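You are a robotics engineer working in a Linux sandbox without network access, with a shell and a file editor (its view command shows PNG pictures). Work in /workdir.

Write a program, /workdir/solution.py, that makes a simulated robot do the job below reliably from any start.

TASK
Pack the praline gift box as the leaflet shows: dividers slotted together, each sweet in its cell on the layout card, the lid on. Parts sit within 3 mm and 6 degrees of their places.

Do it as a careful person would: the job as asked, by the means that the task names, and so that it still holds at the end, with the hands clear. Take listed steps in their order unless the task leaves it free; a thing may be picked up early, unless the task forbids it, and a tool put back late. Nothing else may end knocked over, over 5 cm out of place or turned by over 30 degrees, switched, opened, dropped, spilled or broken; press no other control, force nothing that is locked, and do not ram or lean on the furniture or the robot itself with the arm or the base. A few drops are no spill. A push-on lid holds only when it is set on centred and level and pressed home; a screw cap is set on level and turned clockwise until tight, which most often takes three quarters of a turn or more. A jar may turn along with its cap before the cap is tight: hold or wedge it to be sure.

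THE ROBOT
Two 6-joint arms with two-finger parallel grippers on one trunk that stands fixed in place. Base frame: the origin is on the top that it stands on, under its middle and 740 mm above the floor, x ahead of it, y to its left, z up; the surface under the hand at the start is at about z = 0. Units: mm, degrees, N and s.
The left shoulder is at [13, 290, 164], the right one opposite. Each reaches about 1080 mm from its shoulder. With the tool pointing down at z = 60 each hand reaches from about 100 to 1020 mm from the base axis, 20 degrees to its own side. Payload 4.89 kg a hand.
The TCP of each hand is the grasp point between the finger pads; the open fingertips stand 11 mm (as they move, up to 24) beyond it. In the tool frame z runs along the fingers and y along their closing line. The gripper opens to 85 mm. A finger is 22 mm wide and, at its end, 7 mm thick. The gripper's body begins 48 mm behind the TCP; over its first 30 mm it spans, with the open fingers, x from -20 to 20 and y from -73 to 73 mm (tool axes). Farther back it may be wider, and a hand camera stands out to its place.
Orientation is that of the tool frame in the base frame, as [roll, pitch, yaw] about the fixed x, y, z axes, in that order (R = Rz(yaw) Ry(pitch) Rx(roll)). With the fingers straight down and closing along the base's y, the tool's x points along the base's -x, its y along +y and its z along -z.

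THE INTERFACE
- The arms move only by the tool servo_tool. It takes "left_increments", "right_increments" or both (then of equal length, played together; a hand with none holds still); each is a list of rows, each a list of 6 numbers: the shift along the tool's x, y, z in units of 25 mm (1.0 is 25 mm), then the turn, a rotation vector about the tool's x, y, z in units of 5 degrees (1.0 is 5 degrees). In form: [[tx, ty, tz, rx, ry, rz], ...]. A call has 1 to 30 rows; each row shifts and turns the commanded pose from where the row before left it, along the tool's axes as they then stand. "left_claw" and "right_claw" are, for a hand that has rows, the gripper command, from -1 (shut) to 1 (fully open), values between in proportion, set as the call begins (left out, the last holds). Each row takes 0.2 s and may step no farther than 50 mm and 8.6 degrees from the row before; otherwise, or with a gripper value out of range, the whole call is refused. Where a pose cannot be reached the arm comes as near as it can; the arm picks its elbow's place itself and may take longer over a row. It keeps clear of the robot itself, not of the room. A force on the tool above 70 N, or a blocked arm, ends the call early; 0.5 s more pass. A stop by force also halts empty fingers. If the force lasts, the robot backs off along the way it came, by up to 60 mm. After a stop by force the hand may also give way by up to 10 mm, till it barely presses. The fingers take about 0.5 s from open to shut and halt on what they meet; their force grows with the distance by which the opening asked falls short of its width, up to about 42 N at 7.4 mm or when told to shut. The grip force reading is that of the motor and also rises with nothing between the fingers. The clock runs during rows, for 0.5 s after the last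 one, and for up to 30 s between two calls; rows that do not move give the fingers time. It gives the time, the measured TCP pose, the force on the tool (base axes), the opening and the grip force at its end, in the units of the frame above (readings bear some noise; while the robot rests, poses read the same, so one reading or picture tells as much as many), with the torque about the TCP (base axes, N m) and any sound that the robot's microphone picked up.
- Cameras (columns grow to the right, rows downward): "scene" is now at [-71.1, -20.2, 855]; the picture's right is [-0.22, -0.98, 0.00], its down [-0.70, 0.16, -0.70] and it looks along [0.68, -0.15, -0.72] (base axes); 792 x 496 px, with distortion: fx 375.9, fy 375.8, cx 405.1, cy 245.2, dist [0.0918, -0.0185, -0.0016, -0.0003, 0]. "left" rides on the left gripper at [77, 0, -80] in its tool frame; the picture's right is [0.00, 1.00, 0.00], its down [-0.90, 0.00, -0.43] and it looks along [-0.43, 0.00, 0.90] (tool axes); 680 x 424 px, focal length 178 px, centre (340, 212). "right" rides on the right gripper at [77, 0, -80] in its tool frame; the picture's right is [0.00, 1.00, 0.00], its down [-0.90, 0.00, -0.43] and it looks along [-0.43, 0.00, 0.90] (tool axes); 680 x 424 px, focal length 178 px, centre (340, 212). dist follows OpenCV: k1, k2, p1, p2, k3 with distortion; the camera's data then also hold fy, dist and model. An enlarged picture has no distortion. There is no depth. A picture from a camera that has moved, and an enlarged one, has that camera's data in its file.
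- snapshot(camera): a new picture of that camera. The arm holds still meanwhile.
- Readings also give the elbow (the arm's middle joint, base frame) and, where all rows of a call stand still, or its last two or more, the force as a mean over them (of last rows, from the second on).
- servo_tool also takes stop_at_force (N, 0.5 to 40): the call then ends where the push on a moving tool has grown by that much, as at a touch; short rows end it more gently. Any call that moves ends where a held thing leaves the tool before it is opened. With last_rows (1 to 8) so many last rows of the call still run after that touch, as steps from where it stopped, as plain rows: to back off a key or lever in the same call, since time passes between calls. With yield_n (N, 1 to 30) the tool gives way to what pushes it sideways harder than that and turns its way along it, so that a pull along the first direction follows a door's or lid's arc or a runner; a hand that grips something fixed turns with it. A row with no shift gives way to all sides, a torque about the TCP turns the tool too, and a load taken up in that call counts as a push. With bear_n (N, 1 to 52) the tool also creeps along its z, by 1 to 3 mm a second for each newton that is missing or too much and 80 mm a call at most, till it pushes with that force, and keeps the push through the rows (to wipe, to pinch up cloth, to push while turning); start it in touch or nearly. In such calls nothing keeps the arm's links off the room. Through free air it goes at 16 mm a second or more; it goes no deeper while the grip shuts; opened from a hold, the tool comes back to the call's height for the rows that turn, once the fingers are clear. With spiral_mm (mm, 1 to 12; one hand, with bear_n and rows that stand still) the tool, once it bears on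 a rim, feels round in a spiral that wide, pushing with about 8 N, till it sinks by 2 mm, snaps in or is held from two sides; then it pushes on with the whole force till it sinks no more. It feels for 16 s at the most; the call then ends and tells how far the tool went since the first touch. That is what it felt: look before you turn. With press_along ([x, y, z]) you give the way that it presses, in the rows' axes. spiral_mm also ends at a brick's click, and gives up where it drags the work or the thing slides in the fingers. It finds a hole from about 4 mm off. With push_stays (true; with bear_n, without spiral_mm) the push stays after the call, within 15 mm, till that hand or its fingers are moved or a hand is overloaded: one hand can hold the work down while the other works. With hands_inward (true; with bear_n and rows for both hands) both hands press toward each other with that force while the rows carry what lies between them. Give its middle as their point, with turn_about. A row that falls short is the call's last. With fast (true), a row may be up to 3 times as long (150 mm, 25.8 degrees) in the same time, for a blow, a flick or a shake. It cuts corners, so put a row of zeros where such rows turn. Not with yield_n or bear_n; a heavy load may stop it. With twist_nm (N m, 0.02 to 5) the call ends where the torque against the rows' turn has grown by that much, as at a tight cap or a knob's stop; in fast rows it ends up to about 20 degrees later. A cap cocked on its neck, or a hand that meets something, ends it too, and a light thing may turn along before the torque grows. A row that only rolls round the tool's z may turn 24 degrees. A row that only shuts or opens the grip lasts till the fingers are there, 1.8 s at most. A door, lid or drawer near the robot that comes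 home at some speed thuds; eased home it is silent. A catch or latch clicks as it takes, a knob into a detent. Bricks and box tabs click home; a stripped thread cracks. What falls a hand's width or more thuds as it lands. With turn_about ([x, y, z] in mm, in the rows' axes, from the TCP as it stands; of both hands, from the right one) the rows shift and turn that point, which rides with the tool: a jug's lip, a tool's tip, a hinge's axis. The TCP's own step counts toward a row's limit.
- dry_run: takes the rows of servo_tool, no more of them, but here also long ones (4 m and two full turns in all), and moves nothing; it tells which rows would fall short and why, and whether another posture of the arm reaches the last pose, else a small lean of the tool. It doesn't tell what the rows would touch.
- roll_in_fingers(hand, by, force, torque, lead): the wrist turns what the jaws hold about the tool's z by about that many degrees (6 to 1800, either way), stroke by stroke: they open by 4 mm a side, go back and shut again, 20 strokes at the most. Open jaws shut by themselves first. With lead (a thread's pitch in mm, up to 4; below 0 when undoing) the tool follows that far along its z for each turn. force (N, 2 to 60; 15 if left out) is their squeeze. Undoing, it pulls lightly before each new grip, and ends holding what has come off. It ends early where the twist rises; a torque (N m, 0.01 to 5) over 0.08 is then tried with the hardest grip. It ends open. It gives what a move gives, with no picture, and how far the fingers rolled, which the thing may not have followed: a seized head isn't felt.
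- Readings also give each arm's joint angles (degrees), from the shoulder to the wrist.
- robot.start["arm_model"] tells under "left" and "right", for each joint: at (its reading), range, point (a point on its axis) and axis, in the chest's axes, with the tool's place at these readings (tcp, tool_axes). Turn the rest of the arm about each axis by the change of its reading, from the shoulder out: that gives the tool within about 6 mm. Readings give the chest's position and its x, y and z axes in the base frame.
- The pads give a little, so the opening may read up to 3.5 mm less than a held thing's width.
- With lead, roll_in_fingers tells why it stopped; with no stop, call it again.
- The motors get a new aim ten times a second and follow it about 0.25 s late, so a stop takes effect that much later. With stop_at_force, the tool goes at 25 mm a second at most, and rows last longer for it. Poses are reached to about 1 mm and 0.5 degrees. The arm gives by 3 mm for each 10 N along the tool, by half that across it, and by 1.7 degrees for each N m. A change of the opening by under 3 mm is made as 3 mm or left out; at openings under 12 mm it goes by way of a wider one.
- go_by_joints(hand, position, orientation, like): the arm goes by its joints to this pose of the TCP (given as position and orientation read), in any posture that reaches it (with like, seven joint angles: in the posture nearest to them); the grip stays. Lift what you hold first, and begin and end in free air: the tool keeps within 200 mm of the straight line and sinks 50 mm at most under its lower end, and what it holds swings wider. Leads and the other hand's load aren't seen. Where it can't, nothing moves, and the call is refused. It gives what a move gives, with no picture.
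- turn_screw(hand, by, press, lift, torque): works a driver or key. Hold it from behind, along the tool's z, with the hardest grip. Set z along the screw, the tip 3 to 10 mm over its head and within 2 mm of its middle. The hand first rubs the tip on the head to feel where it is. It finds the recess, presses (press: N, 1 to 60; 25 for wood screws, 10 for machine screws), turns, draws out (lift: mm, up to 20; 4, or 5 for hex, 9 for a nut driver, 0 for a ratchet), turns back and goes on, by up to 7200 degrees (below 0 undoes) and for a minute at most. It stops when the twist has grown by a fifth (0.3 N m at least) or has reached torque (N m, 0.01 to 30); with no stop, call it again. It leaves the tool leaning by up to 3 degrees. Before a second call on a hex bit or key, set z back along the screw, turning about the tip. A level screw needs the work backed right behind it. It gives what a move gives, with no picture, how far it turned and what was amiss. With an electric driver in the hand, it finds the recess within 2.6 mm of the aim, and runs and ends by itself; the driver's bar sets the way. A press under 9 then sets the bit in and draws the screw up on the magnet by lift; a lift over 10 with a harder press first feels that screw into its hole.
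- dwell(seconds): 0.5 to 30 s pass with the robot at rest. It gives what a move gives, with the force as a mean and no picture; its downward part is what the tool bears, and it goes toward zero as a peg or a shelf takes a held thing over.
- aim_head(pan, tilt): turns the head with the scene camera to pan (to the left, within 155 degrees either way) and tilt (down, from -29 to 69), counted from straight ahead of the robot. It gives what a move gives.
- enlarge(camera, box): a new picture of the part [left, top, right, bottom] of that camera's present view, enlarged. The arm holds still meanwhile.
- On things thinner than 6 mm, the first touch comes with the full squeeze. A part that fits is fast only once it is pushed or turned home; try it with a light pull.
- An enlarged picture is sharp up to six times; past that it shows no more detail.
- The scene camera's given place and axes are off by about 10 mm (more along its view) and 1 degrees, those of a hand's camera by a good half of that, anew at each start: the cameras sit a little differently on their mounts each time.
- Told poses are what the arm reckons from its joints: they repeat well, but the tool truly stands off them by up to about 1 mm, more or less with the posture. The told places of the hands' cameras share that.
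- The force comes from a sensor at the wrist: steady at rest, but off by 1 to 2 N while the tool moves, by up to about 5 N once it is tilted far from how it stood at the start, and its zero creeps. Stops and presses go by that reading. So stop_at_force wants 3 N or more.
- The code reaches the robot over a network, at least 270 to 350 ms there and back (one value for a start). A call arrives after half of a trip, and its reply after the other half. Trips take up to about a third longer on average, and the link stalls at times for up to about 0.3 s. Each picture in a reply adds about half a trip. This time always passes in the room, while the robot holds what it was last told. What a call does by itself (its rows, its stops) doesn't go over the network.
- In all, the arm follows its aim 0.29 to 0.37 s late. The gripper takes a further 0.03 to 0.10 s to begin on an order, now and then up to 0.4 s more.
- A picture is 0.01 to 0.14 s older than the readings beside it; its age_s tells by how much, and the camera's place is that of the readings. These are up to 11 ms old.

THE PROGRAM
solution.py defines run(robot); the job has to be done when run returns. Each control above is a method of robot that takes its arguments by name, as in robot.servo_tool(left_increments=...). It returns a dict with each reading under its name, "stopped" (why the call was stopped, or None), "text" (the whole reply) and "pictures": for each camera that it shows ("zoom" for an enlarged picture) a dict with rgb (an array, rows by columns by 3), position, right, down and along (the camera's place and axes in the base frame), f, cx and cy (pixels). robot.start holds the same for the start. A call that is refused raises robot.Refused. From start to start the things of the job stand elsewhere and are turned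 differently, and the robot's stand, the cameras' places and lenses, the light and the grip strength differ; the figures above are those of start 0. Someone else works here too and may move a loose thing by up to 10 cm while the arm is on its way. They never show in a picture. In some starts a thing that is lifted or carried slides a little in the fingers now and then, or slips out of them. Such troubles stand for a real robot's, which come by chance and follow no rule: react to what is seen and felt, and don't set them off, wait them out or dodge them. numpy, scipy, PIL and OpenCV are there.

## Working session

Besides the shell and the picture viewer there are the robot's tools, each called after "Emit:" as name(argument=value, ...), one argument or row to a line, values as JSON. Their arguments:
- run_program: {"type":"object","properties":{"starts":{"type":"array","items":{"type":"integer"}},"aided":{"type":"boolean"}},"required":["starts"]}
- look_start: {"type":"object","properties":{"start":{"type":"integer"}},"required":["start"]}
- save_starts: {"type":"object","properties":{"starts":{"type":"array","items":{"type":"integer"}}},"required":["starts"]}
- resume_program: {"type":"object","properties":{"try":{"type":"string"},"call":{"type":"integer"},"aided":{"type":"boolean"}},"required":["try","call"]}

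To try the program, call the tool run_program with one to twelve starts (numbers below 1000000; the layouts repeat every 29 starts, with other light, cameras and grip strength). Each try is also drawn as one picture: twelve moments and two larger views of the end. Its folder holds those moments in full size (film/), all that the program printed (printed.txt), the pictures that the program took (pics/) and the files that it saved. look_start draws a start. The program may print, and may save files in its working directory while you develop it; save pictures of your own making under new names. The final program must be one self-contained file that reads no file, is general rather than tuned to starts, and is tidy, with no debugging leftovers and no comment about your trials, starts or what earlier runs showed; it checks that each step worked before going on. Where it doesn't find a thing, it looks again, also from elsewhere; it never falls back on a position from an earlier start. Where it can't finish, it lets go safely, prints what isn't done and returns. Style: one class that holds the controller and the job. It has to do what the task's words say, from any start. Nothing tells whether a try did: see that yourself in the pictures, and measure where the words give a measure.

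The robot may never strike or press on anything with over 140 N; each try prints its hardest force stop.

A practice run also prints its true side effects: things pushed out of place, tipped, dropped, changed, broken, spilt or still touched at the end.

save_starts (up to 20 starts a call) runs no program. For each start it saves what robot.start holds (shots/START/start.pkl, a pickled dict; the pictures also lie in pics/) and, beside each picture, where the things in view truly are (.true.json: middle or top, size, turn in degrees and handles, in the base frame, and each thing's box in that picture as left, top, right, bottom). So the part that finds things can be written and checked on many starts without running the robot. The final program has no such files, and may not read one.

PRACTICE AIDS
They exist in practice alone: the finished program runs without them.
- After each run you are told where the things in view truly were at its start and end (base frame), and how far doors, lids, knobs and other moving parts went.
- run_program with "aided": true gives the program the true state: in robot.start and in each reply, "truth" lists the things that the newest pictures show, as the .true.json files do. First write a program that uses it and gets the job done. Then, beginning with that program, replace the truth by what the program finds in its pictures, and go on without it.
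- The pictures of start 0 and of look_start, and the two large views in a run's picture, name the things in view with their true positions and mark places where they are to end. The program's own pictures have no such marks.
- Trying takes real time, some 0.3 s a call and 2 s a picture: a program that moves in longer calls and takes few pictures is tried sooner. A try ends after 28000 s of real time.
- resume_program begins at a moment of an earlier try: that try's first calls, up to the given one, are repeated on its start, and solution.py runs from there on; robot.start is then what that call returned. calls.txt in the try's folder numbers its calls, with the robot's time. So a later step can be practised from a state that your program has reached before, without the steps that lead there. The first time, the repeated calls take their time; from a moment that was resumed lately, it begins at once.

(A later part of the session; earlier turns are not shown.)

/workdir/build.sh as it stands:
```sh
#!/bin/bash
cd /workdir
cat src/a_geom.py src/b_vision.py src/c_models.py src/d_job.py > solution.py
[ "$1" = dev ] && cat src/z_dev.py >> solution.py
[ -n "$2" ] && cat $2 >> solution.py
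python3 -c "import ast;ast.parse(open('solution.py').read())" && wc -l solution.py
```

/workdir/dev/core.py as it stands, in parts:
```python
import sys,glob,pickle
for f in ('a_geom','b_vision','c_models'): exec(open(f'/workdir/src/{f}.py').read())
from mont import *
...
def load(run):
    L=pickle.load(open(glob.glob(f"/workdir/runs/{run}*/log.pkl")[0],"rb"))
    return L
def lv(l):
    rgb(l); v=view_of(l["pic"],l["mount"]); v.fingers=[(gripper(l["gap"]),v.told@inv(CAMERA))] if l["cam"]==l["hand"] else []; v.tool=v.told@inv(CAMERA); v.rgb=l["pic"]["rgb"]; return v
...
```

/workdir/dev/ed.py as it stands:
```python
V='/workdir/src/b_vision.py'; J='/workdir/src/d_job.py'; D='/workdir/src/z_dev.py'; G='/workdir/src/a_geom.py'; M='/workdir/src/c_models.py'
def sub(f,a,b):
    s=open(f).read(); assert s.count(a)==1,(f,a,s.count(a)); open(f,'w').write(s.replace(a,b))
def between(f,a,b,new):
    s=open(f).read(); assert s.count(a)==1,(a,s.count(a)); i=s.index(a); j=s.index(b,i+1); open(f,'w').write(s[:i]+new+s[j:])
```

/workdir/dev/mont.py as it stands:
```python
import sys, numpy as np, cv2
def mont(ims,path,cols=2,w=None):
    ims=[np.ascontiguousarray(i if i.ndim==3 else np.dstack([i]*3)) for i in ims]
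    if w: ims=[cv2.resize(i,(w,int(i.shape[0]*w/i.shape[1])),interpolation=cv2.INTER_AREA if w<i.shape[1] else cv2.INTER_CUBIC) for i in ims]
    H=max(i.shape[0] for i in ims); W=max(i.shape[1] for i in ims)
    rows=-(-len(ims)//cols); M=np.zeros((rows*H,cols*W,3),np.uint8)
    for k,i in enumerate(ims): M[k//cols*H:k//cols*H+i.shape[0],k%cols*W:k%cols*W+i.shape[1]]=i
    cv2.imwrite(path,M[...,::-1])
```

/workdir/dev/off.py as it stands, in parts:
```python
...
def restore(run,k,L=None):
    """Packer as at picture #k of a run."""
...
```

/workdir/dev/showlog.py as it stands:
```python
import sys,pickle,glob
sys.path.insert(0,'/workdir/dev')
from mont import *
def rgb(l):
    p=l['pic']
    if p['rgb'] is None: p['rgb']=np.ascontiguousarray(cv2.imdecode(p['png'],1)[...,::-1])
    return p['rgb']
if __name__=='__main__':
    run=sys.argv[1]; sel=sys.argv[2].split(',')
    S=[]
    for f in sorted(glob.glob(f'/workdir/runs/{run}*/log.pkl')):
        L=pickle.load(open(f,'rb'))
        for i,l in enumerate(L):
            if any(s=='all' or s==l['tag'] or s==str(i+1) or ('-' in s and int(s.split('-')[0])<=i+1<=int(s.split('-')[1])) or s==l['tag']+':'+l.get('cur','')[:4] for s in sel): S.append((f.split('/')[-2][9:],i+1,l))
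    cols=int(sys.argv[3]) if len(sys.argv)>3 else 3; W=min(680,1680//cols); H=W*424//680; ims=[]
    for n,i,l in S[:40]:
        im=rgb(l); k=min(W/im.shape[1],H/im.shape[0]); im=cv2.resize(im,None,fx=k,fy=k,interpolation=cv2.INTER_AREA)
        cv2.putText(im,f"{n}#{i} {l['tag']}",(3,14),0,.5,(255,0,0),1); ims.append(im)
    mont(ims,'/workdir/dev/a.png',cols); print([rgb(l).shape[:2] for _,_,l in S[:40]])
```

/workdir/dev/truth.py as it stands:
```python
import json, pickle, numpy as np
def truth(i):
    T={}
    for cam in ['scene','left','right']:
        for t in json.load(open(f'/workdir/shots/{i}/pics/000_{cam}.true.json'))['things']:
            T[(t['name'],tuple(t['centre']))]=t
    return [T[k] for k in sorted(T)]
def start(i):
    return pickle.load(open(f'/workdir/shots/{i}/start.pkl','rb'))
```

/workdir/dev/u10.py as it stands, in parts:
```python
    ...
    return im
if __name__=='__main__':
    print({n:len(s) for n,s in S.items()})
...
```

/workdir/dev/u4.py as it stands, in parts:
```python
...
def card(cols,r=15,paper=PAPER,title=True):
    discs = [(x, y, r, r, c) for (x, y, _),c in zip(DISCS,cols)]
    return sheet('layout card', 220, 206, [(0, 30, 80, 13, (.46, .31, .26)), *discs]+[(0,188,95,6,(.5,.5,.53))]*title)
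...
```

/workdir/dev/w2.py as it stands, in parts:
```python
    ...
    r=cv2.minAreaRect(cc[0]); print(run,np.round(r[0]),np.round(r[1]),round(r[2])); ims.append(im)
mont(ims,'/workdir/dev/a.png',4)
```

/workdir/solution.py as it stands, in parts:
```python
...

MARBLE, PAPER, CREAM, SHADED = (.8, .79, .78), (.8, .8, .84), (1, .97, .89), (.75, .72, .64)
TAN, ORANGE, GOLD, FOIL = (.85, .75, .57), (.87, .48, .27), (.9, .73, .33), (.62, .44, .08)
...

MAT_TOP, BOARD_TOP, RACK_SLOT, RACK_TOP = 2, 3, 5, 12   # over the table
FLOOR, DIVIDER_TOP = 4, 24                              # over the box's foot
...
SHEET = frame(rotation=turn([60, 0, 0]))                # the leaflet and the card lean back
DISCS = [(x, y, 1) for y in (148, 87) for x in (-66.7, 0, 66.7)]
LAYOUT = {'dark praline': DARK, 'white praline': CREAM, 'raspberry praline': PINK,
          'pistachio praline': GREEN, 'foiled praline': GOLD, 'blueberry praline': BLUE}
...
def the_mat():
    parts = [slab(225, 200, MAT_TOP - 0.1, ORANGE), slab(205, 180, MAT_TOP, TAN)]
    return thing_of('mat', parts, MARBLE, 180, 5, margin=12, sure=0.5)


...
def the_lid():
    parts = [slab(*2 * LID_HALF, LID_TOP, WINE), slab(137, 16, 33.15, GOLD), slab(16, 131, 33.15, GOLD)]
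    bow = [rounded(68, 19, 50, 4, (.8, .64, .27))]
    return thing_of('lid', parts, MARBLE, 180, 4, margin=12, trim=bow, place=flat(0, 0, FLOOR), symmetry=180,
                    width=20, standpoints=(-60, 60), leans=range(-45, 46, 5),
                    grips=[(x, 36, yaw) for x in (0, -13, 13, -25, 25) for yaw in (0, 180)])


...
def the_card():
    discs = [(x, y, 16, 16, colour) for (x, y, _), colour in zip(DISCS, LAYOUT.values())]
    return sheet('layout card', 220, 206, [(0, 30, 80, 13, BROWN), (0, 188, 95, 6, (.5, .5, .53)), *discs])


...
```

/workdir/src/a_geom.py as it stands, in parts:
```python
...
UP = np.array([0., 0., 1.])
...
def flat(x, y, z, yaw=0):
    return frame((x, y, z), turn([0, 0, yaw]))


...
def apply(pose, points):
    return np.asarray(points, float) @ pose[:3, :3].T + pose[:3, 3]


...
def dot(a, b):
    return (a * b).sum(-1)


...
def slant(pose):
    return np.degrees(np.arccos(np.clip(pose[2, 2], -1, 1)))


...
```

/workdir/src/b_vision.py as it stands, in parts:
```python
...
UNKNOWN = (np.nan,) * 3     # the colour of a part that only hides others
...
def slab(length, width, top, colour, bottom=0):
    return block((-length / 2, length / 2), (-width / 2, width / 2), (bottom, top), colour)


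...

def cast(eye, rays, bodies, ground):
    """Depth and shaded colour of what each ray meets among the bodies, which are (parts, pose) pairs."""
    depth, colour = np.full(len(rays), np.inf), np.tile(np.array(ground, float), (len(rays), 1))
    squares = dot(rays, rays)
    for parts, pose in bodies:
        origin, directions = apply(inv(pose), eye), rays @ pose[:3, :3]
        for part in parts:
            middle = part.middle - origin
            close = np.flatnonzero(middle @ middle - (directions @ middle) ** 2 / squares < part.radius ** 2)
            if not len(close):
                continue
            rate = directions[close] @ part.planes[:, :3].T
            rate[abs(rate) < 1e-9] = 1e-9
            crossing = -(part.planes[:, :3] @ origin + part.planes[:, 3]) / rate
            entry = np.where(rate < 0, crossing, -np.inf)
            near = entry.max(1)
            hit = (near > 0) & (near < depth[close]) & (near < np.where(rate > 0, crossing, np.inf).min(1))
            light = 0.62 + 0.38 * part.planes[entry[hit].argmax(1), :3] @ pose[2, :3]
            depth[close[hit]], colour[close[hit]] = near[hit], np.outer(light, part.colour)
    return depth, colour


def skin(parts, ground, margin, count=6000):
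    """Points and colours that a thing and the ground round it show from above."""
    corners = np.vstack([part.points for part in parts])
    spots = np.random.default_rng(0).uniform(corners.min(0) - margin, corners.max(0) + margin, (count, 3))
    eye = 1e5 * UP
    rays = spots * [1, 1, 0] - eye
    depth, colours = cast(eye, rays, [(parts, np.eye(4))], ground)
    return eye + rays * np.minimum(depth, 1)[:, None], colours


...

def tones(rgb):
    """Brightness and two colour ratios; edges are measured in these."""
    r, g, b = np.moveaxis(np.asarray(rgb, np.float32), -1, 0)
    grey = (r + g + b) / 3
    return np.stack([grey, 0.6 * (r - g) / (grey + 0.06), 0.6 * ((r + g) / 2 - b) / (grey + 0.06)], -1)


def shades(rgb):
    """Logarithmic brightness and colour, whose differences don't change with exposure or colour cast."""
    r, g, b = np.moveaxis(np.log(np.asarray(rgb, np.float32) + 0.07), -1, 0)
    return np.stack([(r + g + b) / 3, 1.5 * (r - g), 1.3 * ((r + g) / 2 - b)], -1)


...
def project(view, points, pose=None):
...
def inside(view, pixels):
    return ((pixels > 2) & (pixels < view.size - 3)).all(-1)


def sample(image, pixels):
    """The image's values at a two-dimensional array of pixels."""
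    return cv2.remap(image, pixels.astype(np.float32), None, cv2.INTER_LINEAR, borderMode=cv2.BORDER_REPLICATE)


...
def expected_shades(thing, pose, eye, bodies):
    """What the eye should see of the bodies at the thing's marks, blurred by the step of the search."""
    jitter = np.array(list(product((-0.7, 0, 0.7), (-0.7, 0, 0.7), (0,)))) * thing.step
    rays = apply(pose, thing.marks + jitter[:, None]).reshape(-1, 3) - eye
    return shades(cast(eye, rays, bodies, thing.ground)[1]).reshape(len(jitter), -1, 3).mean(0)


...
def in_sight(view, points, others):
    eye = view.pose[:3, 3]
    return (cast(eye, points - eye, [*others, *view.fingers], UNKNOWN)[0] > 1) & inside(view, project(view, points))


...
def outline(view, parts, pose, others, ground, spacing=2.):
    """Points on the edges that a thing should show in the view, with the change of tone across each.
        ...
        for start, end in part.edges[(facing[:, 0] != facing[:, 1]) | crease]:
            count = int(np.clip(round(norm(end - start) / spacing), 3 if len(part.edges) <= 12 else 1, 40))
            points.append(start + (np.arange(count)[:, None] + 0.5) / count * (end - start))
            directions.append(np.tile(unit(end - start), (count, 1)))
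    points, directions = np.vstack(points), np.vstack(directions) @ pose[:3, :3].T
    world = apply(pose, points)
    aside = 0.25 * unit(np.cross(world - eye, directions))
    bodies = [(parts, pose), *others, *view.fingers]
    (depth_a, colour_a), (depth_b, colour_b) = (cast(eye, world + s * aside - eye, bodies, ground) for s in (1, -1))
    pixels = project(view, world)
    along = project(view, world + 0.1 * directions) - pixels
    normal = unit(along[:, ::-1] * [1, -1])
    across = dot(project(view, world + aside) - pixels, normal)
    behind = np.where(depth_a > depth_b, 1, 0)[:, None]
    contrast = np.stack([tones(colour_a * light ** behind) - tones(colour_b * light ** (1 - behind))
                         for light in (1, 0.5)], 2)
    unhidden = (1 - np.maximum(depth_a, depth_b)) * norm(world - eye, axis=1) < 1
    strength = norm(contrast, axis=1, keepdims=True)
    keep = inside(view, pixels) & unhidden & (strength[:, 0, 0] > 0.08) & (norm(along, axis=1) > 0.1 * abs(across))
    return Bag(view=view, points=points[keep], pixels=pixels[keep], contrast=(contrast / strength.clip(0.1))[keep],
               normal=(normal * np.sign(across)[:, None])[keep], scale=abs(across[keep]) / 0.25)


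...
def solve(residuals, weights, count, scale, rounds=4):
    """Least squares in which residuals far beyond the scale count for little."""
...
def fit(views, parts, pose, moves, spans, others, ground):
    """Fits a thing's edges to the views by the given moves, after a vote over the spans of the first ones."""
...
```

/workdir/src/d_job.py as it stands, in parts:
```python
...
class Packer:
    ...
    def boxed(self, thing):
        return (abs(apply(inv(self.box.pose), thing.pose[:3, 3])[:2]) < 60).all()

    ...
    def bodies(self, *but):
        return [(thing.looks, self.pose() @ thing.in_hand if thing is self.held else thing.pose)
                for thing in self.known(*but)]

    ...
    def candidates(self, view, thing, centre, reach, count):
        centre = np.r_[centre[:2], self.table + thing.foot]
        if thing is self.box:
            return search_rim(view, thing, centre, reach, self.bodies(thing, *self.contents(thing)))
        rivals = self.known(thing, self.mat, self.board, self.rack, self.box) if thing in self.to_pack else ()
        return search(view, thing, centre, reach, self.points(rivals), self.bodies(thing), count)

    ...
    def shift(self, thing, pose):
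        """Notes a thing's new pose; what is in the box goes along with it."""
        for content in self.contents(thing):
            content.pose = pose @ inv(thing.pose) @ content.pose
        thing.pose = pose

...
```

```bash
cd /workdir/dev; cat > e1.py <<'E'
from ed import *
sub(M,"slab(225, 200, MAT_TOP - 0.1, ORANGE), slab(205, 180, MAT_TOP, TAN)","slab(219, 198, MAT_TOP - 0.1, ORANGE), slab(199, 178, MAT_TOP, TAN)")
between(V,"def cast(","def skin(",'''def cast(eye, rays, bodies, ground):
    """Depth, normal and colour of what each ray meets among the bodies, which are (parts, pose) pairs."""
    depth, squares = np.full(len(rays), np.inf), dot(rays, rays)
    normal, colour = np.tile(UP, (len(rays), 1)), np.tile(np.array(ground, float), (len(rays), 1))
    for parts, pose in bodies:
        origin, directions = apply(inv(pose), eye), rays @ pose[:3, :3]
        for part in parts:
            middle = part.middle - origin
            close = np.flatnonzero(middle @ middle - (directions @ middle) ** 2 / squares < part.radius ** 2)
            rate = directions[close] @ part.planes[:, :3].T
            rate[abs(rate) < 1e-9] = 1e-9
            crossing = -(part.planes[:, :3] @ origin + part.planes[:, 3]) / rate
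            entry = np.where(rate < 0, crossing, -np.inf)
            near = entry.max(1)
            hit = (near > 0) & (near < depth[close]) & (near < np.where(rate > 0, crossing, np.inf).min(1))
            depth[close[hit]], colour[close[hit]] = near[hit], part.colour
            normal[close[hit]] = part.planes[entry[hit].argmax(1), :3] @ pose[:3, :3].T
    return Bag(depth=depth, normal=normal, colour=colour, lit=colour * lighting(normal[:, 2:]))


def lighting(upwardness):
    return 0.62 + 0.38 * upwardness


''')
sub(V,"""    depth, colours = cast(eye, rays, [(parts, np.eye(4))], ground)
    return eye + rays * np.minimum(depth, 1)[:, None], colours
""","""    met = cast(eye, rays, [(parts, np.eye(4))], ground)
    return eye + rays * np.minimum(met.depth, 1)[:, None], met.lit
""")
sub(V,"cast(eye, rays, bodies, thing.ground)[1])","cast(eye, rays, bodies, thing.ground).lit)")
sub(V,"UNKNOWN)[0] > 1)","UNKNOWN).depth > 1)")
sub(V,"    (depth_a, colour_a), (depth_b, colour_b) = (cast(","    a, b = (cast(")
sub(V,"np.where(depth_a > depth_b, 1, 0)","np.where(a.depth > b.depth, 1, 0)")
sub(V,"""tones(colour_a * light ** behind) - tones(colour_b * light ** (1 - behind))
                         for light in (1, 0.5)], 2)""","""tones(a.lit * light ** behind) - tones(b.lit * light ** (1 - behind)) for light in (1, .5)], 2)""")
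sub(V,"np.maximum(depth_a, depth_b)","np.maximum(a.depth, b.depth)")
E
python3 e1.py; cat > ../src/b_fallen.py <<'E'


# ---------------------------------------------------------------- finding a thing that lies anyhow

QUARTER_TURNS = Rotation.create_group('O').as_matrix()
SHADE_SPREAD = np.array([0.35, 0.1, 0.1], np.float32)


def relief(bodies, centre, table, reach=420, pitch=1.5):
    """A function that tells how high the table and the bodies stand at and right beside given points."""
    axis, eye = np.arange(-reach, reach, pitch), centre + 1e6 * UP
    rays = np.stack(np.meshgrid(axis, axis, -1e6, indexing='ij'), -1).reshape(-1, 3)
    heights = np.maximum(eye[2] - 1e6 * cast(eye, rays, bodies, MARBLE).depth, table).reshape(len(axis), -1)
    heights = cv2.dilate(heights, np.ones((2, 2)))

    def height(points):
        cells = np.ceil((points[..., :2] - centre[:2] + reach) / pitch).astype(int).clip(0, len(axis) - 1)
        return heights[cells[..., 0], cells[..., 1]]

    return height


def surface(parts, count=2500):
    """Evenly spread patches of a thing's outside, in random order, with their points, normals, areas and shades."""
    corners = np.vstack([part.points for part in parts])
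    low, size = corners.min(0), np.ptp(corners, axis=0)
    cells = np.ceil(size / np.sqrt(2 * size @ np.roll(size, 1) / count))
    grid = low + (np.array(list(np.ndindex(*cells.astype(int)))) + 0.5) * size / cells
    patches = []
    for k, side in product(range(3), (-1, 1)):
        eye = 1e5 * side * np.eye(3)[k]
        rays = grid[grid[:, k] == grid[0, k]] - eye
        met = cast(eye, rays, [(parts, np.eye(4))], UNKNOWN)
        area = abs(met.normal[:, k]) * np.delete(size / cells, k).prod()
        patches.append(np.c_[eye + rays * met.depth.clip(0, 2)[:, None], met.normal, area, shades(met.colour)][met.depth < 2])
    patches = np.random.default_rng(0).permutation(np.vstack(patches)).astype(np.float32)
    return Bag(points=patches[:, :3], normals=patches[:, 3:6], areas=patches[:, 6], shades=patches[:, 7:], middle=low + size / 2)


def mismatch(difference):
    difference = difference / SHADE_SPREAD
    return np.log1p(dot(difference, difference))


def evidence(view, others):
    """For each pixel its shade, how badly the other things explain that, and how far off they lie."""
    seen = cv2.resize(view.shades, view.size // 2, interpolation=cv2.INTER_AREA)
    pixels = 2 * np.stack(np.meshgrid(*map(np.arange, view.size // 2)), -1).reshape(-1, 2) + 0.5
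    rays = np.c_[(pixels - view.centre) / view.focal, np.ones(len(pixels))] @ view.pose[:3, :3].T
    met = cast(view.pose[:3, 3], rays, [*others, *view.fingers], MARBLE)
    difference = seen - shades(met.lit).reshape(seen.shape)
    tint = np.nanmedian(difference, axis=(0, 1))
    difference = np.nan_to_num(difference - tint)
    difference[..., 0] = np.maximum(difference[..., 0], 0.5 * difference[..., 0])       # shadows count for less
    return np.dstack([seen - tint, mismatch(difference), met.depth.clip(0, 1e4).reshape(seen.shape[:2])]).astype(np.float32)


def gain(views, patches, poses, count):
    """How much better the views are explained with the thing at each pose than without it, judged by so many patches."""
    points, normals = np.c_[patches.points, np.ones(len(patches.points), np.float32)][:count].T, patches.normals[:count].T
    light = np.log(lighting(poses[:, 2, :3].astype(np.float32) @ normals))
    total = 0
    for view in views:
        local = (inv(view.pose) @ poses)[:, :3].astype(np.float32)
        x, y, z = np.moveaxis(local @ points, 1, 0)
        nx, ny, nz = np.moveaxis(local[..., :3] @ normals, 1, 0)
        facing = (-(x * nx + y * ny + z * nz) / np.sqrt(x * x + y * y + z * z)).clip(0)
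        pixels = np.stack([x / z, y / z], -1) * view.focal + view.centre
        seen = sample(view.evidence[..., :4], pixels / 2 - 0.25)
        shown = inside(view, pixels) & (z < sample(view.evidence[..., 4], pixels / 2 - 0.25) + 1.5)
        difference = seen[..., :3] - patches.shades[:count]
        difference[..., 0] -= light
        total += ((seen[..., 3] - mismatch(difference)) * facing * shown) @ patches.areas[:count]
    return total / len(views) / (patches.areas[:count].sum() / 4)


def about(point, shifts, rotations):
    """Poses that turn round the point and then shift."""
    poses = np.tile(np.eye(4), (len(rotations), 1, 1))
    poses[:, :3, :3], poses[:, :3, 3] = rotations, point + shifts - rotations @ point
    return poses


def search_anyhow(views, thing, centre, reach, others, height, random):
    """The pose, at any slant, at which the thing explains most of what the others leave unexplained in the views."""
    patches = thing.patches
    for view in views:
        view.evidence = evidence(view, others)
    spread = patches.points.std(0)
    levers = np.sqrt(spread @ spread - spread ** 2)
    count = 20000
    poses = about(patches.middle, np.r_[centre[:2], 0] - patches.middle + random.uniform(-reach, reach, (count, 3)) * [1, 1, 0],
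                  Rotation.from_euler('xyz', random.uniform(-180, 180, (count, 3)) * [1, (spread[2] / spread[0]) ** 0.7, 1], degrees=True).as_matrix())
    points = np.moveaxis(poses[:, :3, :3] @ patches.points[:60].T + poses[:, :3, 3:], 1, 2)
    poses[:, 2, 3] += np.percentile(height(points) - points[..., 2], 90, axis=1)
    scores = gain(views, patches, poses, 60)
    for keep, step, used, flip in ((60, 4, 150, 0), (20, 2.5, 300, 0), (2, 1.5, 400, 1), (16, 1, 900, 0), (4, 0.5, 9999, 0)):
        poses = poses[np.argsort(-scores)[:keep]]
        if flip:
            poses = (poses[:, None] @ about(patches.middle, 0, QUARTER_TURNS)).reshape(-1, 4, 4)
        for _ in range(6):
            steps = random.normal(size=(24, 6)) * step * random.uniform(0.2, 1, (24, 1))
            steps[0] = 0
            trials = poses[:, None] @ about(patches.middle, steps[:, :3] * (spread / spread.mean()) ** 0.3, Rotation.from_rotvec(steps[:, 3:] / levers).as_matrix())
            scores = gain(views, patches, trials.reshape(-1, 4, 4), used).reshape(len(poses), -1)
            poses, scores = trials[np.arange(len(poses)), scores.argmax(1)], scores.max(1)
    order = np.argsort(-scores)
    return [Bag(pose=poses[k], likeness=scores[k]) for k in order]
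E
sed -i 's#src/b_vision.py src/c_models.py#src/b_vision.py src/b_fallen.py src/c_models.py#' ../build.sh; sed -i "s/'b_vision','c_models'/'b_vision','b_fallen','c_models'/" core.py; sed -i "s#^V=#F='/workdir/src/b_fallen.py'; V=#" ed.py
cat > y3.py <<'E'
from off import *
import time
def cases(tag,runs=None):
    for d in sorted(glob.glob('/workdir/runs/047*')):
        run=d.split('/')[-1]
        if runs and run.split('start')[1] not in runs: continue
        L=load(run); groups={}
        for i,l in enumerate(L):
            if l['tag']==tag: groups.setdefault(l['idx'],[]).append(i)
        for idx,ks in groups.items():
            if len(ks)<4: continue
            p,_,_=restore(run,ks[0]+1,L); l=L[ks[-1]]
            c=[t for t in p.to_pack if t.name==l['cur']]; th=c[idx%2] if len(c)>1 else c[0]
            yield run[9:]+'/'+str(idx),p,th,[lv(L[k]) for k in ks],l['point'],l['true']
def overlay(v,th,pose,others):
    e=outline(v,th.parts,pose,others,TAN,1.); im=v.rgb.copy()
    for q in e.pixels: cv2.circle(im,tuple((q*16).round().astype(int)),20,(0,255,0),-1,cv2.LINE_AA,4)
    c=project(v,apply(pose,th.patches.middle)); r=1.5*th.radius*v.focal[0]/norm(pose[:3,3]-v.pose[:3,3])+10
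    return cv2.warpAffine(im,np.array([[100/r,0,100-c[0]*100/r],[0,100/r,100-c[1]*100/r]]),(200,200),flags=cv2.INTER_AREA)
if __name__=='__main__':
    tag=sys.argv[1]; ims=[]; sel=sys.argv[3].split(',') if len(sys.argv)>3 else None
    for name,p,th,views,point,t in cases(tag,sys.argv[2].split(',') if sys.argv[2]!='all' else None):
        if sel and not any(s in th.name or s==name for s in sel): continue
        t0=time.time(); th.patches=surface(th.parts); others=p.bodies(th); H=relief(others,p.box.pose[:3,3],p.table); t1=time.time()
        f=search_anyhow(views,th,point,110 if tag=='wide' else 12,others,H,p.random); P=f[0].pose; t2=time.time()
        r=fit(views,th.parts,P,np.eye(6) if th.period>1 else np.eye(6)[:5],None,others,MARBLE); g=gain(views,th.patches,r.pose[None],9999)[0]
        d=lambda P:f"{norm(apply(P,th.patches.middle)-t['centre']):.1f} {slant(P):.0f}"
        print(f"{name} {th.name[:9]} tilt {t['tilt']} | {f[0].likeness:.2f} {d(P)} | {g:.2f} s{r.support:.2f} {d(r.pose)} | {t1-t0:.1f} {t2-t1:.1f}",flush=True)
        im=overlay(views[0],th,r.pose,others); cv2.putText(im,name,(3,14),0,.5,(255,0,0),1); ims.append(im)
    mont(ims[:48],'/workdir/dev/a.png',8)
E
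python3 y3.py close 61,64
```

```text
61/6 raspberry tilt 138 | 2.12 1.0 136 | 2.12 s0.63 1.1 137 | 0.2 6.4
61/8 foiled pr tilt 0 | -0.31 0.9 12 | -0.31 s0.81 0.5 1 | 0.2 5.9
61/5 white pra tilt 90 | 0.75 4.2 175 | 0.73 s0.57 2.9 179 | 0.3 6.1
61/4 dark pral tilt 90 | 0.66 5.3 172 | 0.63 s0.36 5.0 166 | 0.3 5.1
61/10 marzipan  tilt 11 | 0.62 1.5 10 | 0.61 s0.78 1.4 11 | 0.2 5.5
61/9 blueberry tilt 90 | 1.20 2.3 91 | 1.16 s0.50 1.8 90 | 0.5 6.8
61/7 pistachio tilt 90 | 0.61 5.6 69 | 0.59 s0.54 3.6 76 | 0.2 6.0
64/0 long divi tilt 80 | 2.03 1.7 81 | 2.02 s0.82 1.4 80 | 0.3 5.6
64/1 long divi tilt 90 | 1.58 0.6 88 | 1.56 s0.88 0.7 91 | 0.2 5.9
64/2 short div tilt 108 | 2.00 1.1 110 | 1.97 s0.91 0.9 108 | 0.4 6.1
64/3 short div tilt 90 | 2.88 1.6 94 | 2.87 s0.92 1.7 91 | 0.6 5.8
64/6 raspberry tilt 90 | 1.87 3.7 171 | 1.85 s0.28 3.2 169 | 0.2 5.1
64/10 marzipan  tilt 0 | 0.01 31.4 78 | 0.01 s0.00 31.4 78 | 0.2 6.5
64/4 dark pral tilt 0 | 0.71 5.5 168 | 0.71 s0.00 5.5 168 | 0.2 6.0
64/7 pistachio tilt 0 | 0.11 0.9 1 | 0.11 s0.70 0.8 1 | 0.3 5.9
64/9 blueberry tilt 180 | 1.46 2.8 180 | 1.45 s0.62 2.5 180 | 0.2 5.5
64/5 white pra tilt 90 | -0.00 7.7 166 | -0.02 s0.28 6.1 167 | 0.5 5.7
64/8 foiled pr tilt 90 | 0.73 1.2 86 | 0.69 s0.55 1.2 90 | 0.2 5.8
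```

```bash
cd /workdir/dev; cat > y4.py <<'E'
from y3 import *
R={}
for name,p,th,views,point,t in cases('close'):
    others=p.bodies(th); S=[]
    for v in views:
        ev=evidence(v,others); c=np.array(t['centre']); 
        q=c+np.random.default_rng(0).normal(size=(60,3))*(4 if th.soft else 1.5)
        s=sample(ev,project(v,q)[None]/2-.25)[0]; s=s[s[:,4]>apply(inv(v.pose),q)[:,2]-10]; S.append(s[:,:3])
    S=np.vstack(S)
    if len(S): R.setdefault(th.name,[]).append(np.median(S,0)-shades(np.array(th.parts[0].colour)*.85))
for n,r in R.items(): print(n,np.median(r,0),np.std(r,0),' '.join(str(x.round(1)) for x in r[:6]))
E
python3 y4.py
```

```text
long divider [ 0.15 -0.04 -0.23] [0.09 0.02 0.08] [ 0.1 -0.  -0.2] [ 0.2 -0.  -0.2] [ 0.2 -0.  -0.2] [ 0.1  0.  -0.1] [ 0.2 -0.  -0.2] [ 0.2 -0.1 -0.3]
short divider [ 0.09 -0.03 -0.26] [0.17 0.02 0.05] [ 0.2 -0.  -0.2] [ 0.1 -0.  -0.3] [ 0.1 -0.  -0.2] [ 0.1 -0.  -0.2] [ 0.2 -0.  -0.3] [ 0.  -0.  -0.2]
pistachio praline [ 0.32  0.2  -0.17] [0.09 0.01 0.03] [ 0.3  0.2 -0.1] [ 0.3  0.2 -0.2] [ 0.2  0.2 -0.2] [ 0.3  0.2 -0.2] [ 0.4  0.2 -0.2] [ 0.1  0.2 -0.2]
marzipan bar [ 0.29 -0.26 -0.21] [0.07 0.04 0.06] [ 0.3 -0.3 -0.3] [ 0.1 -0.3 -0.3] [ 0.3 -0.2 -0.2] [ 0.3 -0.3 -0.2] [ 0.3 -0.2 -0.2]
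blueberry praline [0.14 0.08 0.16] [0.1  0.01 0.03] [0.1 0.1 0.2] [0.1 0.1 0.2] [0.  0.1 0.2] [0.3 0.1 0.2] [0.3 0.1 0.1] [0.2 0.1 0.2]
white praline [0.11 0.02 0.06] [0.06 0.01 0.02] [0.1 0.  0.1] [0.1 0.  0. ] [0.1 0.  0.1] [0.1 0.  0.1] [-0.1  0.   0. ] [0.1 0.  0.1]
raspberry praline [ 0.19 -0.14  0.07] [0.06 0.01 0.01] [ 0.2 -0.1  0.1] [ 0.1 -0.1  0.1] [ 0.3 -0.1  0.1] [ 0.2 -0.1  0.1] [ 0.2 -0.2  0.1]
dark praline [ 0.28 -0.09 -0.  ] [0.08 0.04 0.04] [ 0.4 -0.1  0. ] [ 0.3 -0.   0. ] [ 0.2 -0.2 -0.1] [ 0.3 -0.1 -0. ] [ 0.2 -0.1 -0. ]
foiled praline [ 0.2  -0.13 -0.49] [0.09 0.01 0.03] [ 0.2 -0.1 -0.5] [ 0.3 -0.1 -0.5] [ 0.2 -0.2 -0.5] [ 0.1 -0.1 -0.4] [ 0.1 -0.1 -0.5]
```

```bash
cd /workdir/dev; cat > y5.py <<'E'
from off import *
names={v:k for k,v in globals().copy().items() if k.isupper() and isinstance(v,tuple) and len(v)==3 and isinstance(v[0],(int,float))}
rows=[]
for d in sorted(glob.glob('/workdir/runs/037*')):
    run=d.split('/')[-1]; L=load(run)
    ks=[i for i,l in enumerate(L[:-1]) if l['tag']=='inspect' and L[i+1]['tag']!='inspect'][::2]
    for k in ks:
        p,_,_=restore(run,k+2,L); v=lv(L[k]); p.held=None
        if L[k+1]['held'] is not None: continue
        p.board.pose=p.mat.pose@flat(233*np.sign(apply(inv(p.mat.pose),p.bar.pose[:3,3] if not p.boxed(p.bar) else p.box.pose@np.array([200,0,0,1.])[:4].T[:4])[0] if not p.boxed(p.bar) else apply(inv(p.mat.pose),apply(p.box.pose,(200,0,0)))[0]),0,0)
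        px=np.stack(np.meshgrid(np.arange(0,v.size[0],2),np.arange(0,v.size[1],2)),-1); sh=px.shape[:2]
        rays=np.c_[(px.reshape(-1,2)-v.centre)/v.focal,np.ones(sh[0]*sh[1])]@v.pose[:3,:3].T
        m=cast(v.pose[:3,3],rays,[*p.bodies(),*v.fingers],MARBLE); seen=v.shades[::2,::2].reshape(-1,3)
        for c,n in names.items():
            for cls,(a,b) in dict(top=(.9,2),mid=(.35,.8),side=(-.2,.2)).items():
                M=((m.colour==c).all(1)&(m.normal[:,2]>a)&(m.normal[:,2]<b)).reshape(sh).astype(np.uint8); M=cv2.erode(M,np.ones((3,3))).ravel()>0
                if M.sum()>25: rows.append((run+str(k),n,cls,np.median(seen[M],0),np.median(m.normal[M,2])))
pickle.dump(rows,open('col.pkl','wb'))
V=sorted({r[0] for r in rows}); K=sorted({r[1:3] for r in rows}); tint={v:np.zeros(3) for v in V}
for it in range(30):
    col={k:np.median([r[3]-tint[r[0]] for r in rows if r[1:3]==k],0) for k in K}
    tint={v:np.median([r[3]-col[r[1:3]] for r in rows if r[0]==v],0) for v in V}
    m=np.median(list(tint.values()),0); tint={v:t-m for v,t in tint.items()}
print('tint sd',np.std(list(tint.values()),0))
A=np.array([[1/3,1/3,1/3],[1.5,-1.5,0],[.65,.65,-1.3]])
for k in K:
    rs=np.array([r[3]-tint[r[0]] for r in rows if r[1:3]==k]); print(k,len(rs),(np.exp(np.linalg.solve(A,col[k]))-.07).round(2),'sd',(1.48*np.median(abs(rs-col[k]),0)).round(2),'model',globals()[k[0]])
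E
python3 y5.py
```

```text
tint sd [0.1  0.04 0.06]
('BLUE', 'mid') 14 [0.24 0.29 0.5 ] sd [0.04 0.02 0.04] model (0.3, 0.39, 0.76)
('BLUE', 'side') 30 [0.22 0.21 0.21] sd [0.36 0.02 0.06] model (0.3, 0.39, 0.76)
('BLUE', 'top') 29 [0.29 0.33 0.54] sd [0.45 0.13 0.21] model (0.3, 0.39, 0.76)
('BROWN', 'mid') 20 [0.27 0.19 0.15] sd [0.28 0.04 0.09] model (0.48, 0.28, 0.19)
('BROWN', 'side') 38 [0.31 0.26 0.19] sd [0.27 0.15 0.3 ] model (0.48, 0.28, 0.19)
('BROWN', 'top') 41 [0.37 0.23 0.15] sd [0.02 0.01 0.04] model (0.48, 0.28, 0.19)
('CREAM', 'mid') 3 [0.6  0.56 0.47] sd [0.06 0.   0.  ] model (1, 0.97, 0.89)
('CREAM', 'side') 40 [0.33 0.28 0.23] sd [0.4  0.05 0.04] model (1, 0.97, 0.89)
('CREAM', 'top') 39 [0.73 0.68 0.59] sd [0.1  0.01 0.02] model (1, 0.97, 0.89)
('DARK', 'mid') 6 [0.17 0.12 0.09] sd [0.02 0.03 0.01] model (0.2, 0.14, 0.13)
('DARK', 'side') 6 [0.22 0.18 0.13] sd [0.13 0.   0.  ] model (0.2, 0.14, 0.13)
('DARK', 'top') 14 [0.16 0.12 0.09] sd [0.06 0.04 0.08] model (0.2, 0.14, 0.13)
('FOIL', 'mid') 26 [0.35 0.24 0.05] sd [0.04 0.05 0.08] model (0.62, 0.44, 0.08)
('FOIL', 'side') 25 [0.33 0.23 0.07] sd [0.1  0.03 0.16] model (0.62, 0.44, 0.08)
('FOIL', 'top') 15 [0.44 0.33 0.1 ] sd [0.16 0.   0.02] model (0.62, 0.44, 0.08)
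('GOLD', 'mid') 1 [0.37 0.32 0.16] sd [0. 0. 0.] model (0.9, 0.73, 0.33)
('GOLD', 'side') 48 [0.23 0.19 0.12] sd [0.15 0.03 0.15] model (0.9, 0.73, 0.33)
('GOLD', 'top') 35 [0.59 0.49 0.29] sd [0.16 0.02 0.1 ] model (0.9, 0.73, 0.33)
('GREEN', 'mid') 9 [0.42 0.5  0.23] sd [0.03 0.01 0.03] model (0.45, 0.64, 0.27)
('GREEN', 'side') 7 [0.37 0.37 0.22] sd [0.15 0.03 0.08] model (0.45, 0.64, 0.27)
('GREEN', 'top') 7 [0.41 0.5  0.23] sd [0.03 0.01 0.01] model (0.45, 0.64, 0.27)
('MARBLE', 'top') 88 [0.53 0.51 0.49] sd [0.06 0.01 0.02] model (0.8, 0.79, 0.78)
('ORANGE', 'side') 1 [0.4  0.38 0.35] sd [0. 0. 0.] model (0.87, 0.48, 0.27)
('ORANGE', 'top') 55 [0.58 0.34 0.2 ] sd [0.13 0.07 0.1 ] model (0.87, 0.48, 0.27)
('PAPER', 'mid') 24 [0.43 0.44 0.45] sd [0.09 0.06 0.08] model (0.8, 0.8, 0.84)
('PINK', 'mid') 24 [0.57 0.29 0.36] sd [0.01 0.01 0.02] model (0.85, 0.4, 0.56)
('PINK', 'side') 22 [0.25 0.12 0.11] sd [0.04 0.02 0.02] model (0.85, 0.4, 0.56)
('PINK', 'top') 24 [0.82 0.43 0.52] sd [0.01 0.01 0.01] model (0.85, 0.4, 0.56)
('SHADED', 'top') 26 [0.44 0.4  0.34] sd [0.09 0.01 0.01] model (0.75, 0.72, 0.64)
('SLATE', 'side') 19 [0.39 0.31 0.15] sd [0.14 0.05 0.1 ] model (0.29, 0.3, 0.32)
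('SLATE', 'top') 33 [0.26 0.26 0.27] sd [0.04 0.02 0.02] model (0.29, 0.3, 0.32)
('TAN', 'top') 72 [0.65 0.57 0.45] sd [0.13 0.01 0.02] model (0.85, 0.75, 0.57)
('WINE', 'side') 10 [0.16 0.11 0.09] sd [0.01 0.01 0.03] model (0.42, 0.22, 0.31)
('WINE', 'top') 43 [0.21 0.16 0.17] sd [0.24 0.13 0.07] model (0.42, 0.22, 0.31)
```

```bash
cd /workdir/dev; cat > y6.py <<'E'
from off import *
REACH={'leaflet':560,'layout card':560,'mat':560,'rack':560,'lid':560}
R={}
for d in sorted(glob.glob('/workdir/runs/047*')+glob.glob('/workdir/runs/037_start[357][246]')):
    run=d.split('/')[-1]; L=load(run); k0=[i for i,l in enumerate(L) if l['tag']=='inspect'][0]; F,_,_=restore(run,k0+1,L)
    cal=max(i for i,l in enumerate(L[:k0]) if l['tag']=='calibrate'); finds=[i for i,l in enumerate(L[:k0]) if l['tag']=='find' and i>cal]
    rc=[i for i,l in enumerate(L) if l['tag']=='read_card'][-1]
    plan=[(finds[0],[F.leaflet,F.card,F.mat,F.rack,F.lid],560),([i for i in finds if i>rc][0],[*F.pralines,F.bar],150),([i for i in finds if any(n=='marzipan bar' for n,_ in L[i]['poses'])][0],F.dividers[::-1],90)]
    for i,things,reach in plan:
        v=lv(L[i]); keep={id(t):t.pose for t in things}
        for t in things:
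            if t not in(F.leaflet,F.card,F.mat): t.pose=None
        for t in things:
            P=keep[id(t)]; c=F.box.pose[:3,3] if reach>200 else F.rack.pose[:3,3] if reach<100 else P[:3,3]
            f=F.candidates(v,t,c,reach,8); twins=[keep[id(o)] for o in things if o.name==t.name]
            ok=lambda g: min(norm(g.pose[:2,3]-Q[:2,3]) for Q in twins)<4*t.step
            a=max([g.likeness for g in f if ok(g)]+[0]); b=max([g.likeness for g in f if min(norm(g.pose[:2,3]-Q[:2,3]) for Q in twins)>8*t.step]+[0])
            sp=[j for j in range(i+1,k0) if L[j]['tag']=='spot' and norm(project(lv(L[j]),apply(P,t.body).mean(0))-lv(L[j]).size/2)<40]
            z=F.candidates(lv(L[sp[0]]),t,P[:3,3],4*t.step,3)[0].likeness if sp else np.nan
            R.setdefault(t.name,[]).append((a,b,z)); t.pose=P
    F.card.pose=F.card.pose; v=lv(L[rc]); discs=apply(F.card.pose@SHEET,DISCS); seen=sample(cv2.blur(v.shades,(15,15)),project(v,discs)[None])[0]; pr=shades(list(LAYOUT.values()))
    C=norm((seen-seen.mean(0))[:,None]-(pr-pr.mean(0)),axis=2); R.setdefault('cardcost',[]).append((np.diag(C).max(),(C+C.T-np.diag(C)-np.diag(C)[:,None]+9*np.eye(6)).min(),0))
for n,r in R.items():
    r=np.array(r); print(f'{n:18s} true min {np.sort(r[:,0])[:2]} med {np.median(r[:,0]):.2f} | false max {r[:,1].max():.2f} med {np.median(r[:,1]):.2f} | margin {np.sort(r[:,0]-r[:,1])[:2]} | zoom {np.sort(r[:,2])[:2]} med {np.nanmedian(r[:,2]):.2f}')
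E
time python3 y6.py; cp ../src/c_models.py c_old.txt; cat > e1.py <<'E'
from ed import *
between(M,"MARBLE, PAPER,","MAT_TOP, BOARD_TOP",'''MARBLE, PAPER, CREAM, SHADED = (.53, .51, .49), (.53, .54, .56), (.73, .68, .59), (.52, .48, .41)
TAN, ORANGE, GOLD, FOIL = (.65, .57, .45), (.58, .34, .2), (.66, .52, .23), (.44, .31, .08)
WINE, SLATE, BROWN, DARK = (.26, .14, .19), (.23, .23, .24), (.37, .23, .15), (.18, .12, .1)
PINK, GREEN, BLUE = (.7, .36, .44), (.43, .52, .24), (.28, .34, .59)

''')
sub(M,"(.8, .64, .27))]","(.58, .45, .19))]")
sub(M,"(.5, .5, .53)","(.34, .34, .35)")
sub(V,"""    contrast = np.stack([tones(a.lit * light ** behind) - tones(b.lit * light ** (1 - behind)) for light in (1, .5)], 2)
""","""    contrast = np.stack([tones(EXPOSURE * a.lit * light ** behind) - tones(EXPOSURE * b.lit * light ** (1 - behind))
                         for light in (1, 0.5)], 2)
""")
sub(V,"def tones(rgb):","EXPOSURE = 1.45     # brings the models' colours up to a picture whose bright parts are 1\n\n\ndef tones(rgb):")
E
python3 e1.py; python3 y6.py; python3 y4.py | cut -c1-70
```

```text
leaflet            true min [0. 0.] med 0.42 | false max 0.70 med 0.55 | margin [-0.56 -0.55] | zoom [nan nan] med nan
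layout card        true min [0.59 0.71] med 0.91 | false max 0.57 med 0.36 | margin [0.23 0.33] | zoom [0.61 0.91] med 0.91
mat                true min [0.85 0.87] med 0.88 | false max 0.72 med 0.65 | margin [0.16 0.16] | zoom [0.9 0.9] med 0.90
rack               true min [0.85 0.86] med 0.88 | false max 0.00 med 0.00 | margin [0.85 0.86] | zoom [0.81 0.85] med 0.86
lid                true min [0.51 0.9 ] med 0.93 | false max 0.60 med 0.46 | margin [0.06 0.34] | zoom [0.91 0.92] med 0.92
raspberry praline  true min [0.78 0.81] med 0.84 | false max 0.43 med 0.42 | margin [0.39 0.4 ] | zoom [0.78 0.8 ] med 0.84
pistachio praline  true min [0.78 0.78] med 0.82 | false max 0.58 med 0.55 | margin [0.21 0.25] | zoom [0.81 0.82] med 0.85
blueberry praline  true min [0.89 0.9 ] med 0.92 | false max 0.40 med 0.36 | margin [0.52 0.54] | zoom [0.89 0.9 ] med 0.92
dark praline       true min [0.78 0.81] med 0.84 | false max 0.69 med 0.54 | margin [0.16 0.21] | zoom [0.81 0.83] med 0.86
foiled praline     true min [0.76 0.79] med 0.80 | false max 0.41 med 0.37 | margin [0.39 0.39] | zoom [0.81 0.83] med 0.85
white praline      true min [0.77 0.77] med 0.81 | false max 0.76 med 0.57 | margin [0.09 0.11] | zoom [0.8  0.81] med 0.84
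marzipan bar       true min [0.66 0.69] med 0.71 | false max 0.63 med 0.56 | margin [0.08 0.11] | zoom [0.67 0.7 ] med 0.72
short divider      true min [0.78 0.82] med 0.87 | false max 0.60 med 0.59 | margin [0.21 0.23] | zoom [0.83 0.86] med 0.89
long divider       true min [0.   0.61] med 0.68 | false max 0.59 med 0.37 | margin [-0.32  0.03] | zoom [0.63 0.63] med 0.71
cardcost           true min [0.26 0.28] med 0.29 | false max 1.22 med 1.17 | margin [-0.92 -0.92] | zoom [0. 0.] med 0.00
leaflet            true min [0. 0.] med 0.49 | false max 0.70 med 0.54 | margin [-0.52 -0.52] | zoom [nan nan] med nan
layout card        true min [0.61 0.72] med 0.91 | false max 0.54 med 0.31 | margin [0.3  0.36] | zoom [0.62 0.91] med 0.91
mat                true min [0.83 0.86] med 0.87 | false max 0.68 med 0.60 | margin [0.22 0.25] | zoom [0.87 0.87] med 0.87
rack               true min [0.85 0.88] med 0.90 | false max 0.00 med 0.00 | margin [0.85 0.88] | zoom [0.81 0.83] med 0.84
lid                true min [0.52 0.92] med 0.94 | false max 0.60 med 0.45 | margin [0.07 0.35] | zoom [0.93 0.93] med 0.93
raspberry praline  true min [0.77 0.83] med 0.86 | false max 0.42 med 0.40 | margin [0.39 0.43] | zoom [0.76 0.81] med 0.85
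pistachio praline  true min [0.81 0.82] med 0.84 | false max 0.56 med 0.54 | margin [0.28 0.29] | zoom [0.83 0.84] med 0.87
blueberry praline  true min [0.89 0.9 ] med 0.93 | false max 0.42 med 0.36 | margin [0.53 0.54] | zoom [0.89 0.89] med 0.93
dark praline       true min [0.79 0.82] med 0.85 | false max 0.63 med 0.58 | margin [0.22 0.23] | zoom [0.81 0.84] med 0.87
foiled praline     true min [0.8  0.82] med 0.84 | false max 0.49 med 0.42 | margin [0.34 0.34] | zoom [0.83 0.85] med 0.87
white praline      true min [0.76 0.76] med 0.81 | false max 0.73 med 0.58 | margin [0.12 0.17] | zoom [0.79 0.81] med 0.84
marzipan bar       true min [0.65 0.67] med 0.70 | false max 0.64 med 0.55 | margin [0.09 0.11] | zoom [0.66 0.68] med 0.72
short divider      true min [0.78 0.81] med 0.88 | false max 0.61 med 0.59 | margin [0.2  0.23] | zoom [0.82 0.86] med 0.90
long divider       true min [0. 0.] med 0.69 | false max 0.52 med 0.37 | margin [-0.51 -0.32] | zoom [0.63 0.63] med 0.70
cardcost           true min [0.2  0.22] med 0.24 | false max 1.23 med 1.20 | margin [-1.   -0.99] | zoom [0. 0.] med 0.00
long divider [ 0.13 -0.04 -0.19] [0.09 0.02 0.07] [ 0.1 -0.  -0.2] [ 0
short divider [ 0.09 -0.03 -0.2 ] [0.18 0.01 0.04] [ 0.1 -0.  -0.2] [ 
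pistachio praline [ 0.1   0.01 -0.13] [0.05 0.01 0.02] [ 0.2  0.  -0.1
marzipan bar [ 0.15 -0.13 -0.17] [0.07 0.04 0.05] [ 0.2 -0.2 -0.2] [-0
blueberry praline [-0.03  0.02 -0.  ] [0.08 0.01 0.03] [-0.1  0.   0. 
white praline [ 0.1  -0.   -0.01] [0.04 0.01 0.02] [ 0.1 -0.   0. ] [ 
raspberry praline [0.03 0.03 0.01] [0.06 0.01 0.02] [0. 0. 0.] [-0.  0
dark praline [ 0.07 -0.09 -0.08] [0.06 0.04 0.04] [ 0.2 -0.1 -0. ] [ 0
foiled praline [ 0.07 -0.09 -0.08] [0.1  0.02 0.05] [ 0.1 -0.1 -0.1] [/workdir/dev/y6.py:24: RuntimeWarning: All-NaN slice encountered
  r=np.array(r); print(f'{n:18s} true min {np.sort(r[:,0])[:2]} med {np.median(r[:,0]):.2f} | false max {r[:,1].max():.2f} med {np.median(r[:,1]):.2f} | margin {np.sort(r[:,0]-r[:,1])[:2]} | zoom {np.sort(r[:,2])[:2]} med {np.nanmedian(r[:,2]):.2f}')

real	3m31.367s
user	3m22.776s
sys	0m0.634s
/workdir/dev/y6.py:24: RuntimeWarning: All-NaN slice encountered
  r=np.array(r); print(f'{n:18s} true min {np.sort(r[:,0])[:2]} med {np.median(r[:,0]):.2f} | false max {r[:,1].max():.2f} med {np.median(r[:,1]):.2f} | margin {np.sort(r[:,0]-r[:,1])[:2]} | zoom {np.sort(r[:,2])[:2]} med {np.nanmedian(r[:,2]):.2f}')
```

```bash
cd /workdir/dev; python3 - <<'E'
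from core import *
A=np.array([[1/3,1/3,1/3],[1.5,-1.5,0],[.65,.65,-1.3]])
for n,d in dict(GOLD=(.1,-.035,-.19),GREEN=(.05,.01,-.13),BROWN=(.1,-.13,-.17),DARK=(.05,-.09,-.08),FOIL=(.05,-.09,-.08)).items():
    print(n,(np.exp(np.linalg.solve(A,shades(globals()[n])+.7*np.array(d)))-.07).round(2))
E
grep -h "leaflet" ../runs/047_*/trace.txt | cut -c1-120 | head -30
```

```text
GOLD [0.68 0.55 0.27]
GREEN [0.44 0.53 0.27]
BROWN [0.37 0.25 0.18]
DARK [0.18 0.13 0.11]
FOIL [0.44 0.33 0.09]
[14 #7] spot leaflet 0.67 err [ 3.7 -3.2  0.  -0.7]; 0.61 err [  4.7  35.7   0.  173.1]
[15 #8]   recog leaflet 0.67 err [ 3.5 -3.2  0.  -0.7]
[30 #16] spot leaflet 0.59 err [ -3.   32.9  -0.2 174.7]; 0.55 err [-483.2 -138.3   -0.2   -9.2]
[31 #17]   recog leaflet 0.57 err [ -3.2  31.4  -0.2 174.1]
[32 #18]   recog leaflet 0.53 err [-483.2 -138.3   -0.2   -8.9]
[33 #19]   recog leaflet 0.59 err [ -2.8  34.   -0.2 175. ]
[39 #24] spot leaflet 0.62 err [-484.5 -137.4   -0.2   -9.5]; 0.12 err [ 415.2 -582.5   -0.2 -111.4]
[40 #25]   recog leaflet 0.60 err [-484.2 -137.5   -0.2   -9.2]
[43 #27] spot leaflet 0.44 err [ 135.2   49.    -0.2 -178.4]; 0.43 err [140.9  44.8  -0.2 170.8]
[46 #28] spot leaflet 0.81 err [ 2.7  2.4 -0.2 -0.7]; 0.49 err [-513.7 -132.4   -0.2  -10.5]
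[47 #29]   recog leaflet 0.82 err [ 5.5  5.4 -0.2 -2. ]
[14 #7] spot leaflet 0.60 err [-1.1  6.5  0.  -0.7]; 0.54 err [-473.5 -114.9    0.   -13.2]
[15 #8]   recog leaflet 0.60 err [-1.1  6.5  0.  -0.7]
[16 #9]   recog leaflet 0.53 err [-489.8 -119.2    0.   -25.3]
[17 #10]   recog leaflet 0.59 err [ 0.1  8.1  0.  -0.7]
[20 #12] spot leaflet 0.27 err [ 104.9 -646.9    0.  -151.5]; 0.26 err [ 106.3 -657.8    0.  -157.4]
[22 #13] spot leaflet 0.75 err [-2.   9.4  0.  -1. ]; 0.60 err [-484.3 -104.6    0.    -0. ]
[23 #14]   recog leaflet 0.76 err [-2.   7.9  0.  -0.4]
[38 #21] spot leaflet 0.58 err [-472.  -123.4   -0.1  -17.8]; 0.55 err [-493.9 -133.8   -0.1   14.1]
[39 #22]   recog leaflet 0.57 err [-467.2 -123.4   -0.1  -17.1]
[40 #23]   recog leaflet 0.60 err [-481.6 -128.4   -0.1  -24.3]
[41 #24]   recog leaflet 0.55 err [-2.9  2.1 -0.1 -0.4]
[47 #29] spot leaflet 0.35 err [-439.7 -112.1   -0.1  -17.8]; 0.19 err [ 279.9 -666.1   -0.1 -128.2]
[49 #30] spot leaflet 0.72 err [-2.3  1.4 -0.1  0.3]; 0.38 err [-492.9 -105.3   -0.1   -1.7]
[50 #31]   recog leaflet 0.71 err [-2.3  1.4 -0.1  0.3]
[14 #7] spot leaflet 0.82 err [3.5 1.7 0.  0.1]; 0.57 err [  3.6  37.5   0.  174.8]
[15 #8]   recog leaflet 0.82 err [3.5 1.7 0.  0.1]
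[30 #16] spot leaflet 0.79 err [-1.   5.7  0.5 -0.9]; 0.56 err [-375.6 -226.1    0.5    1.1]
[31 #17]   recog leaflet 0.78 err [-1.   5.7  0.5 -1.2]
[14 #7] spot leaflet 0.84 err [-7.7  0.8  0.   0.1]; 0.68 err [  41.8  158.     0.  -127.7]
```

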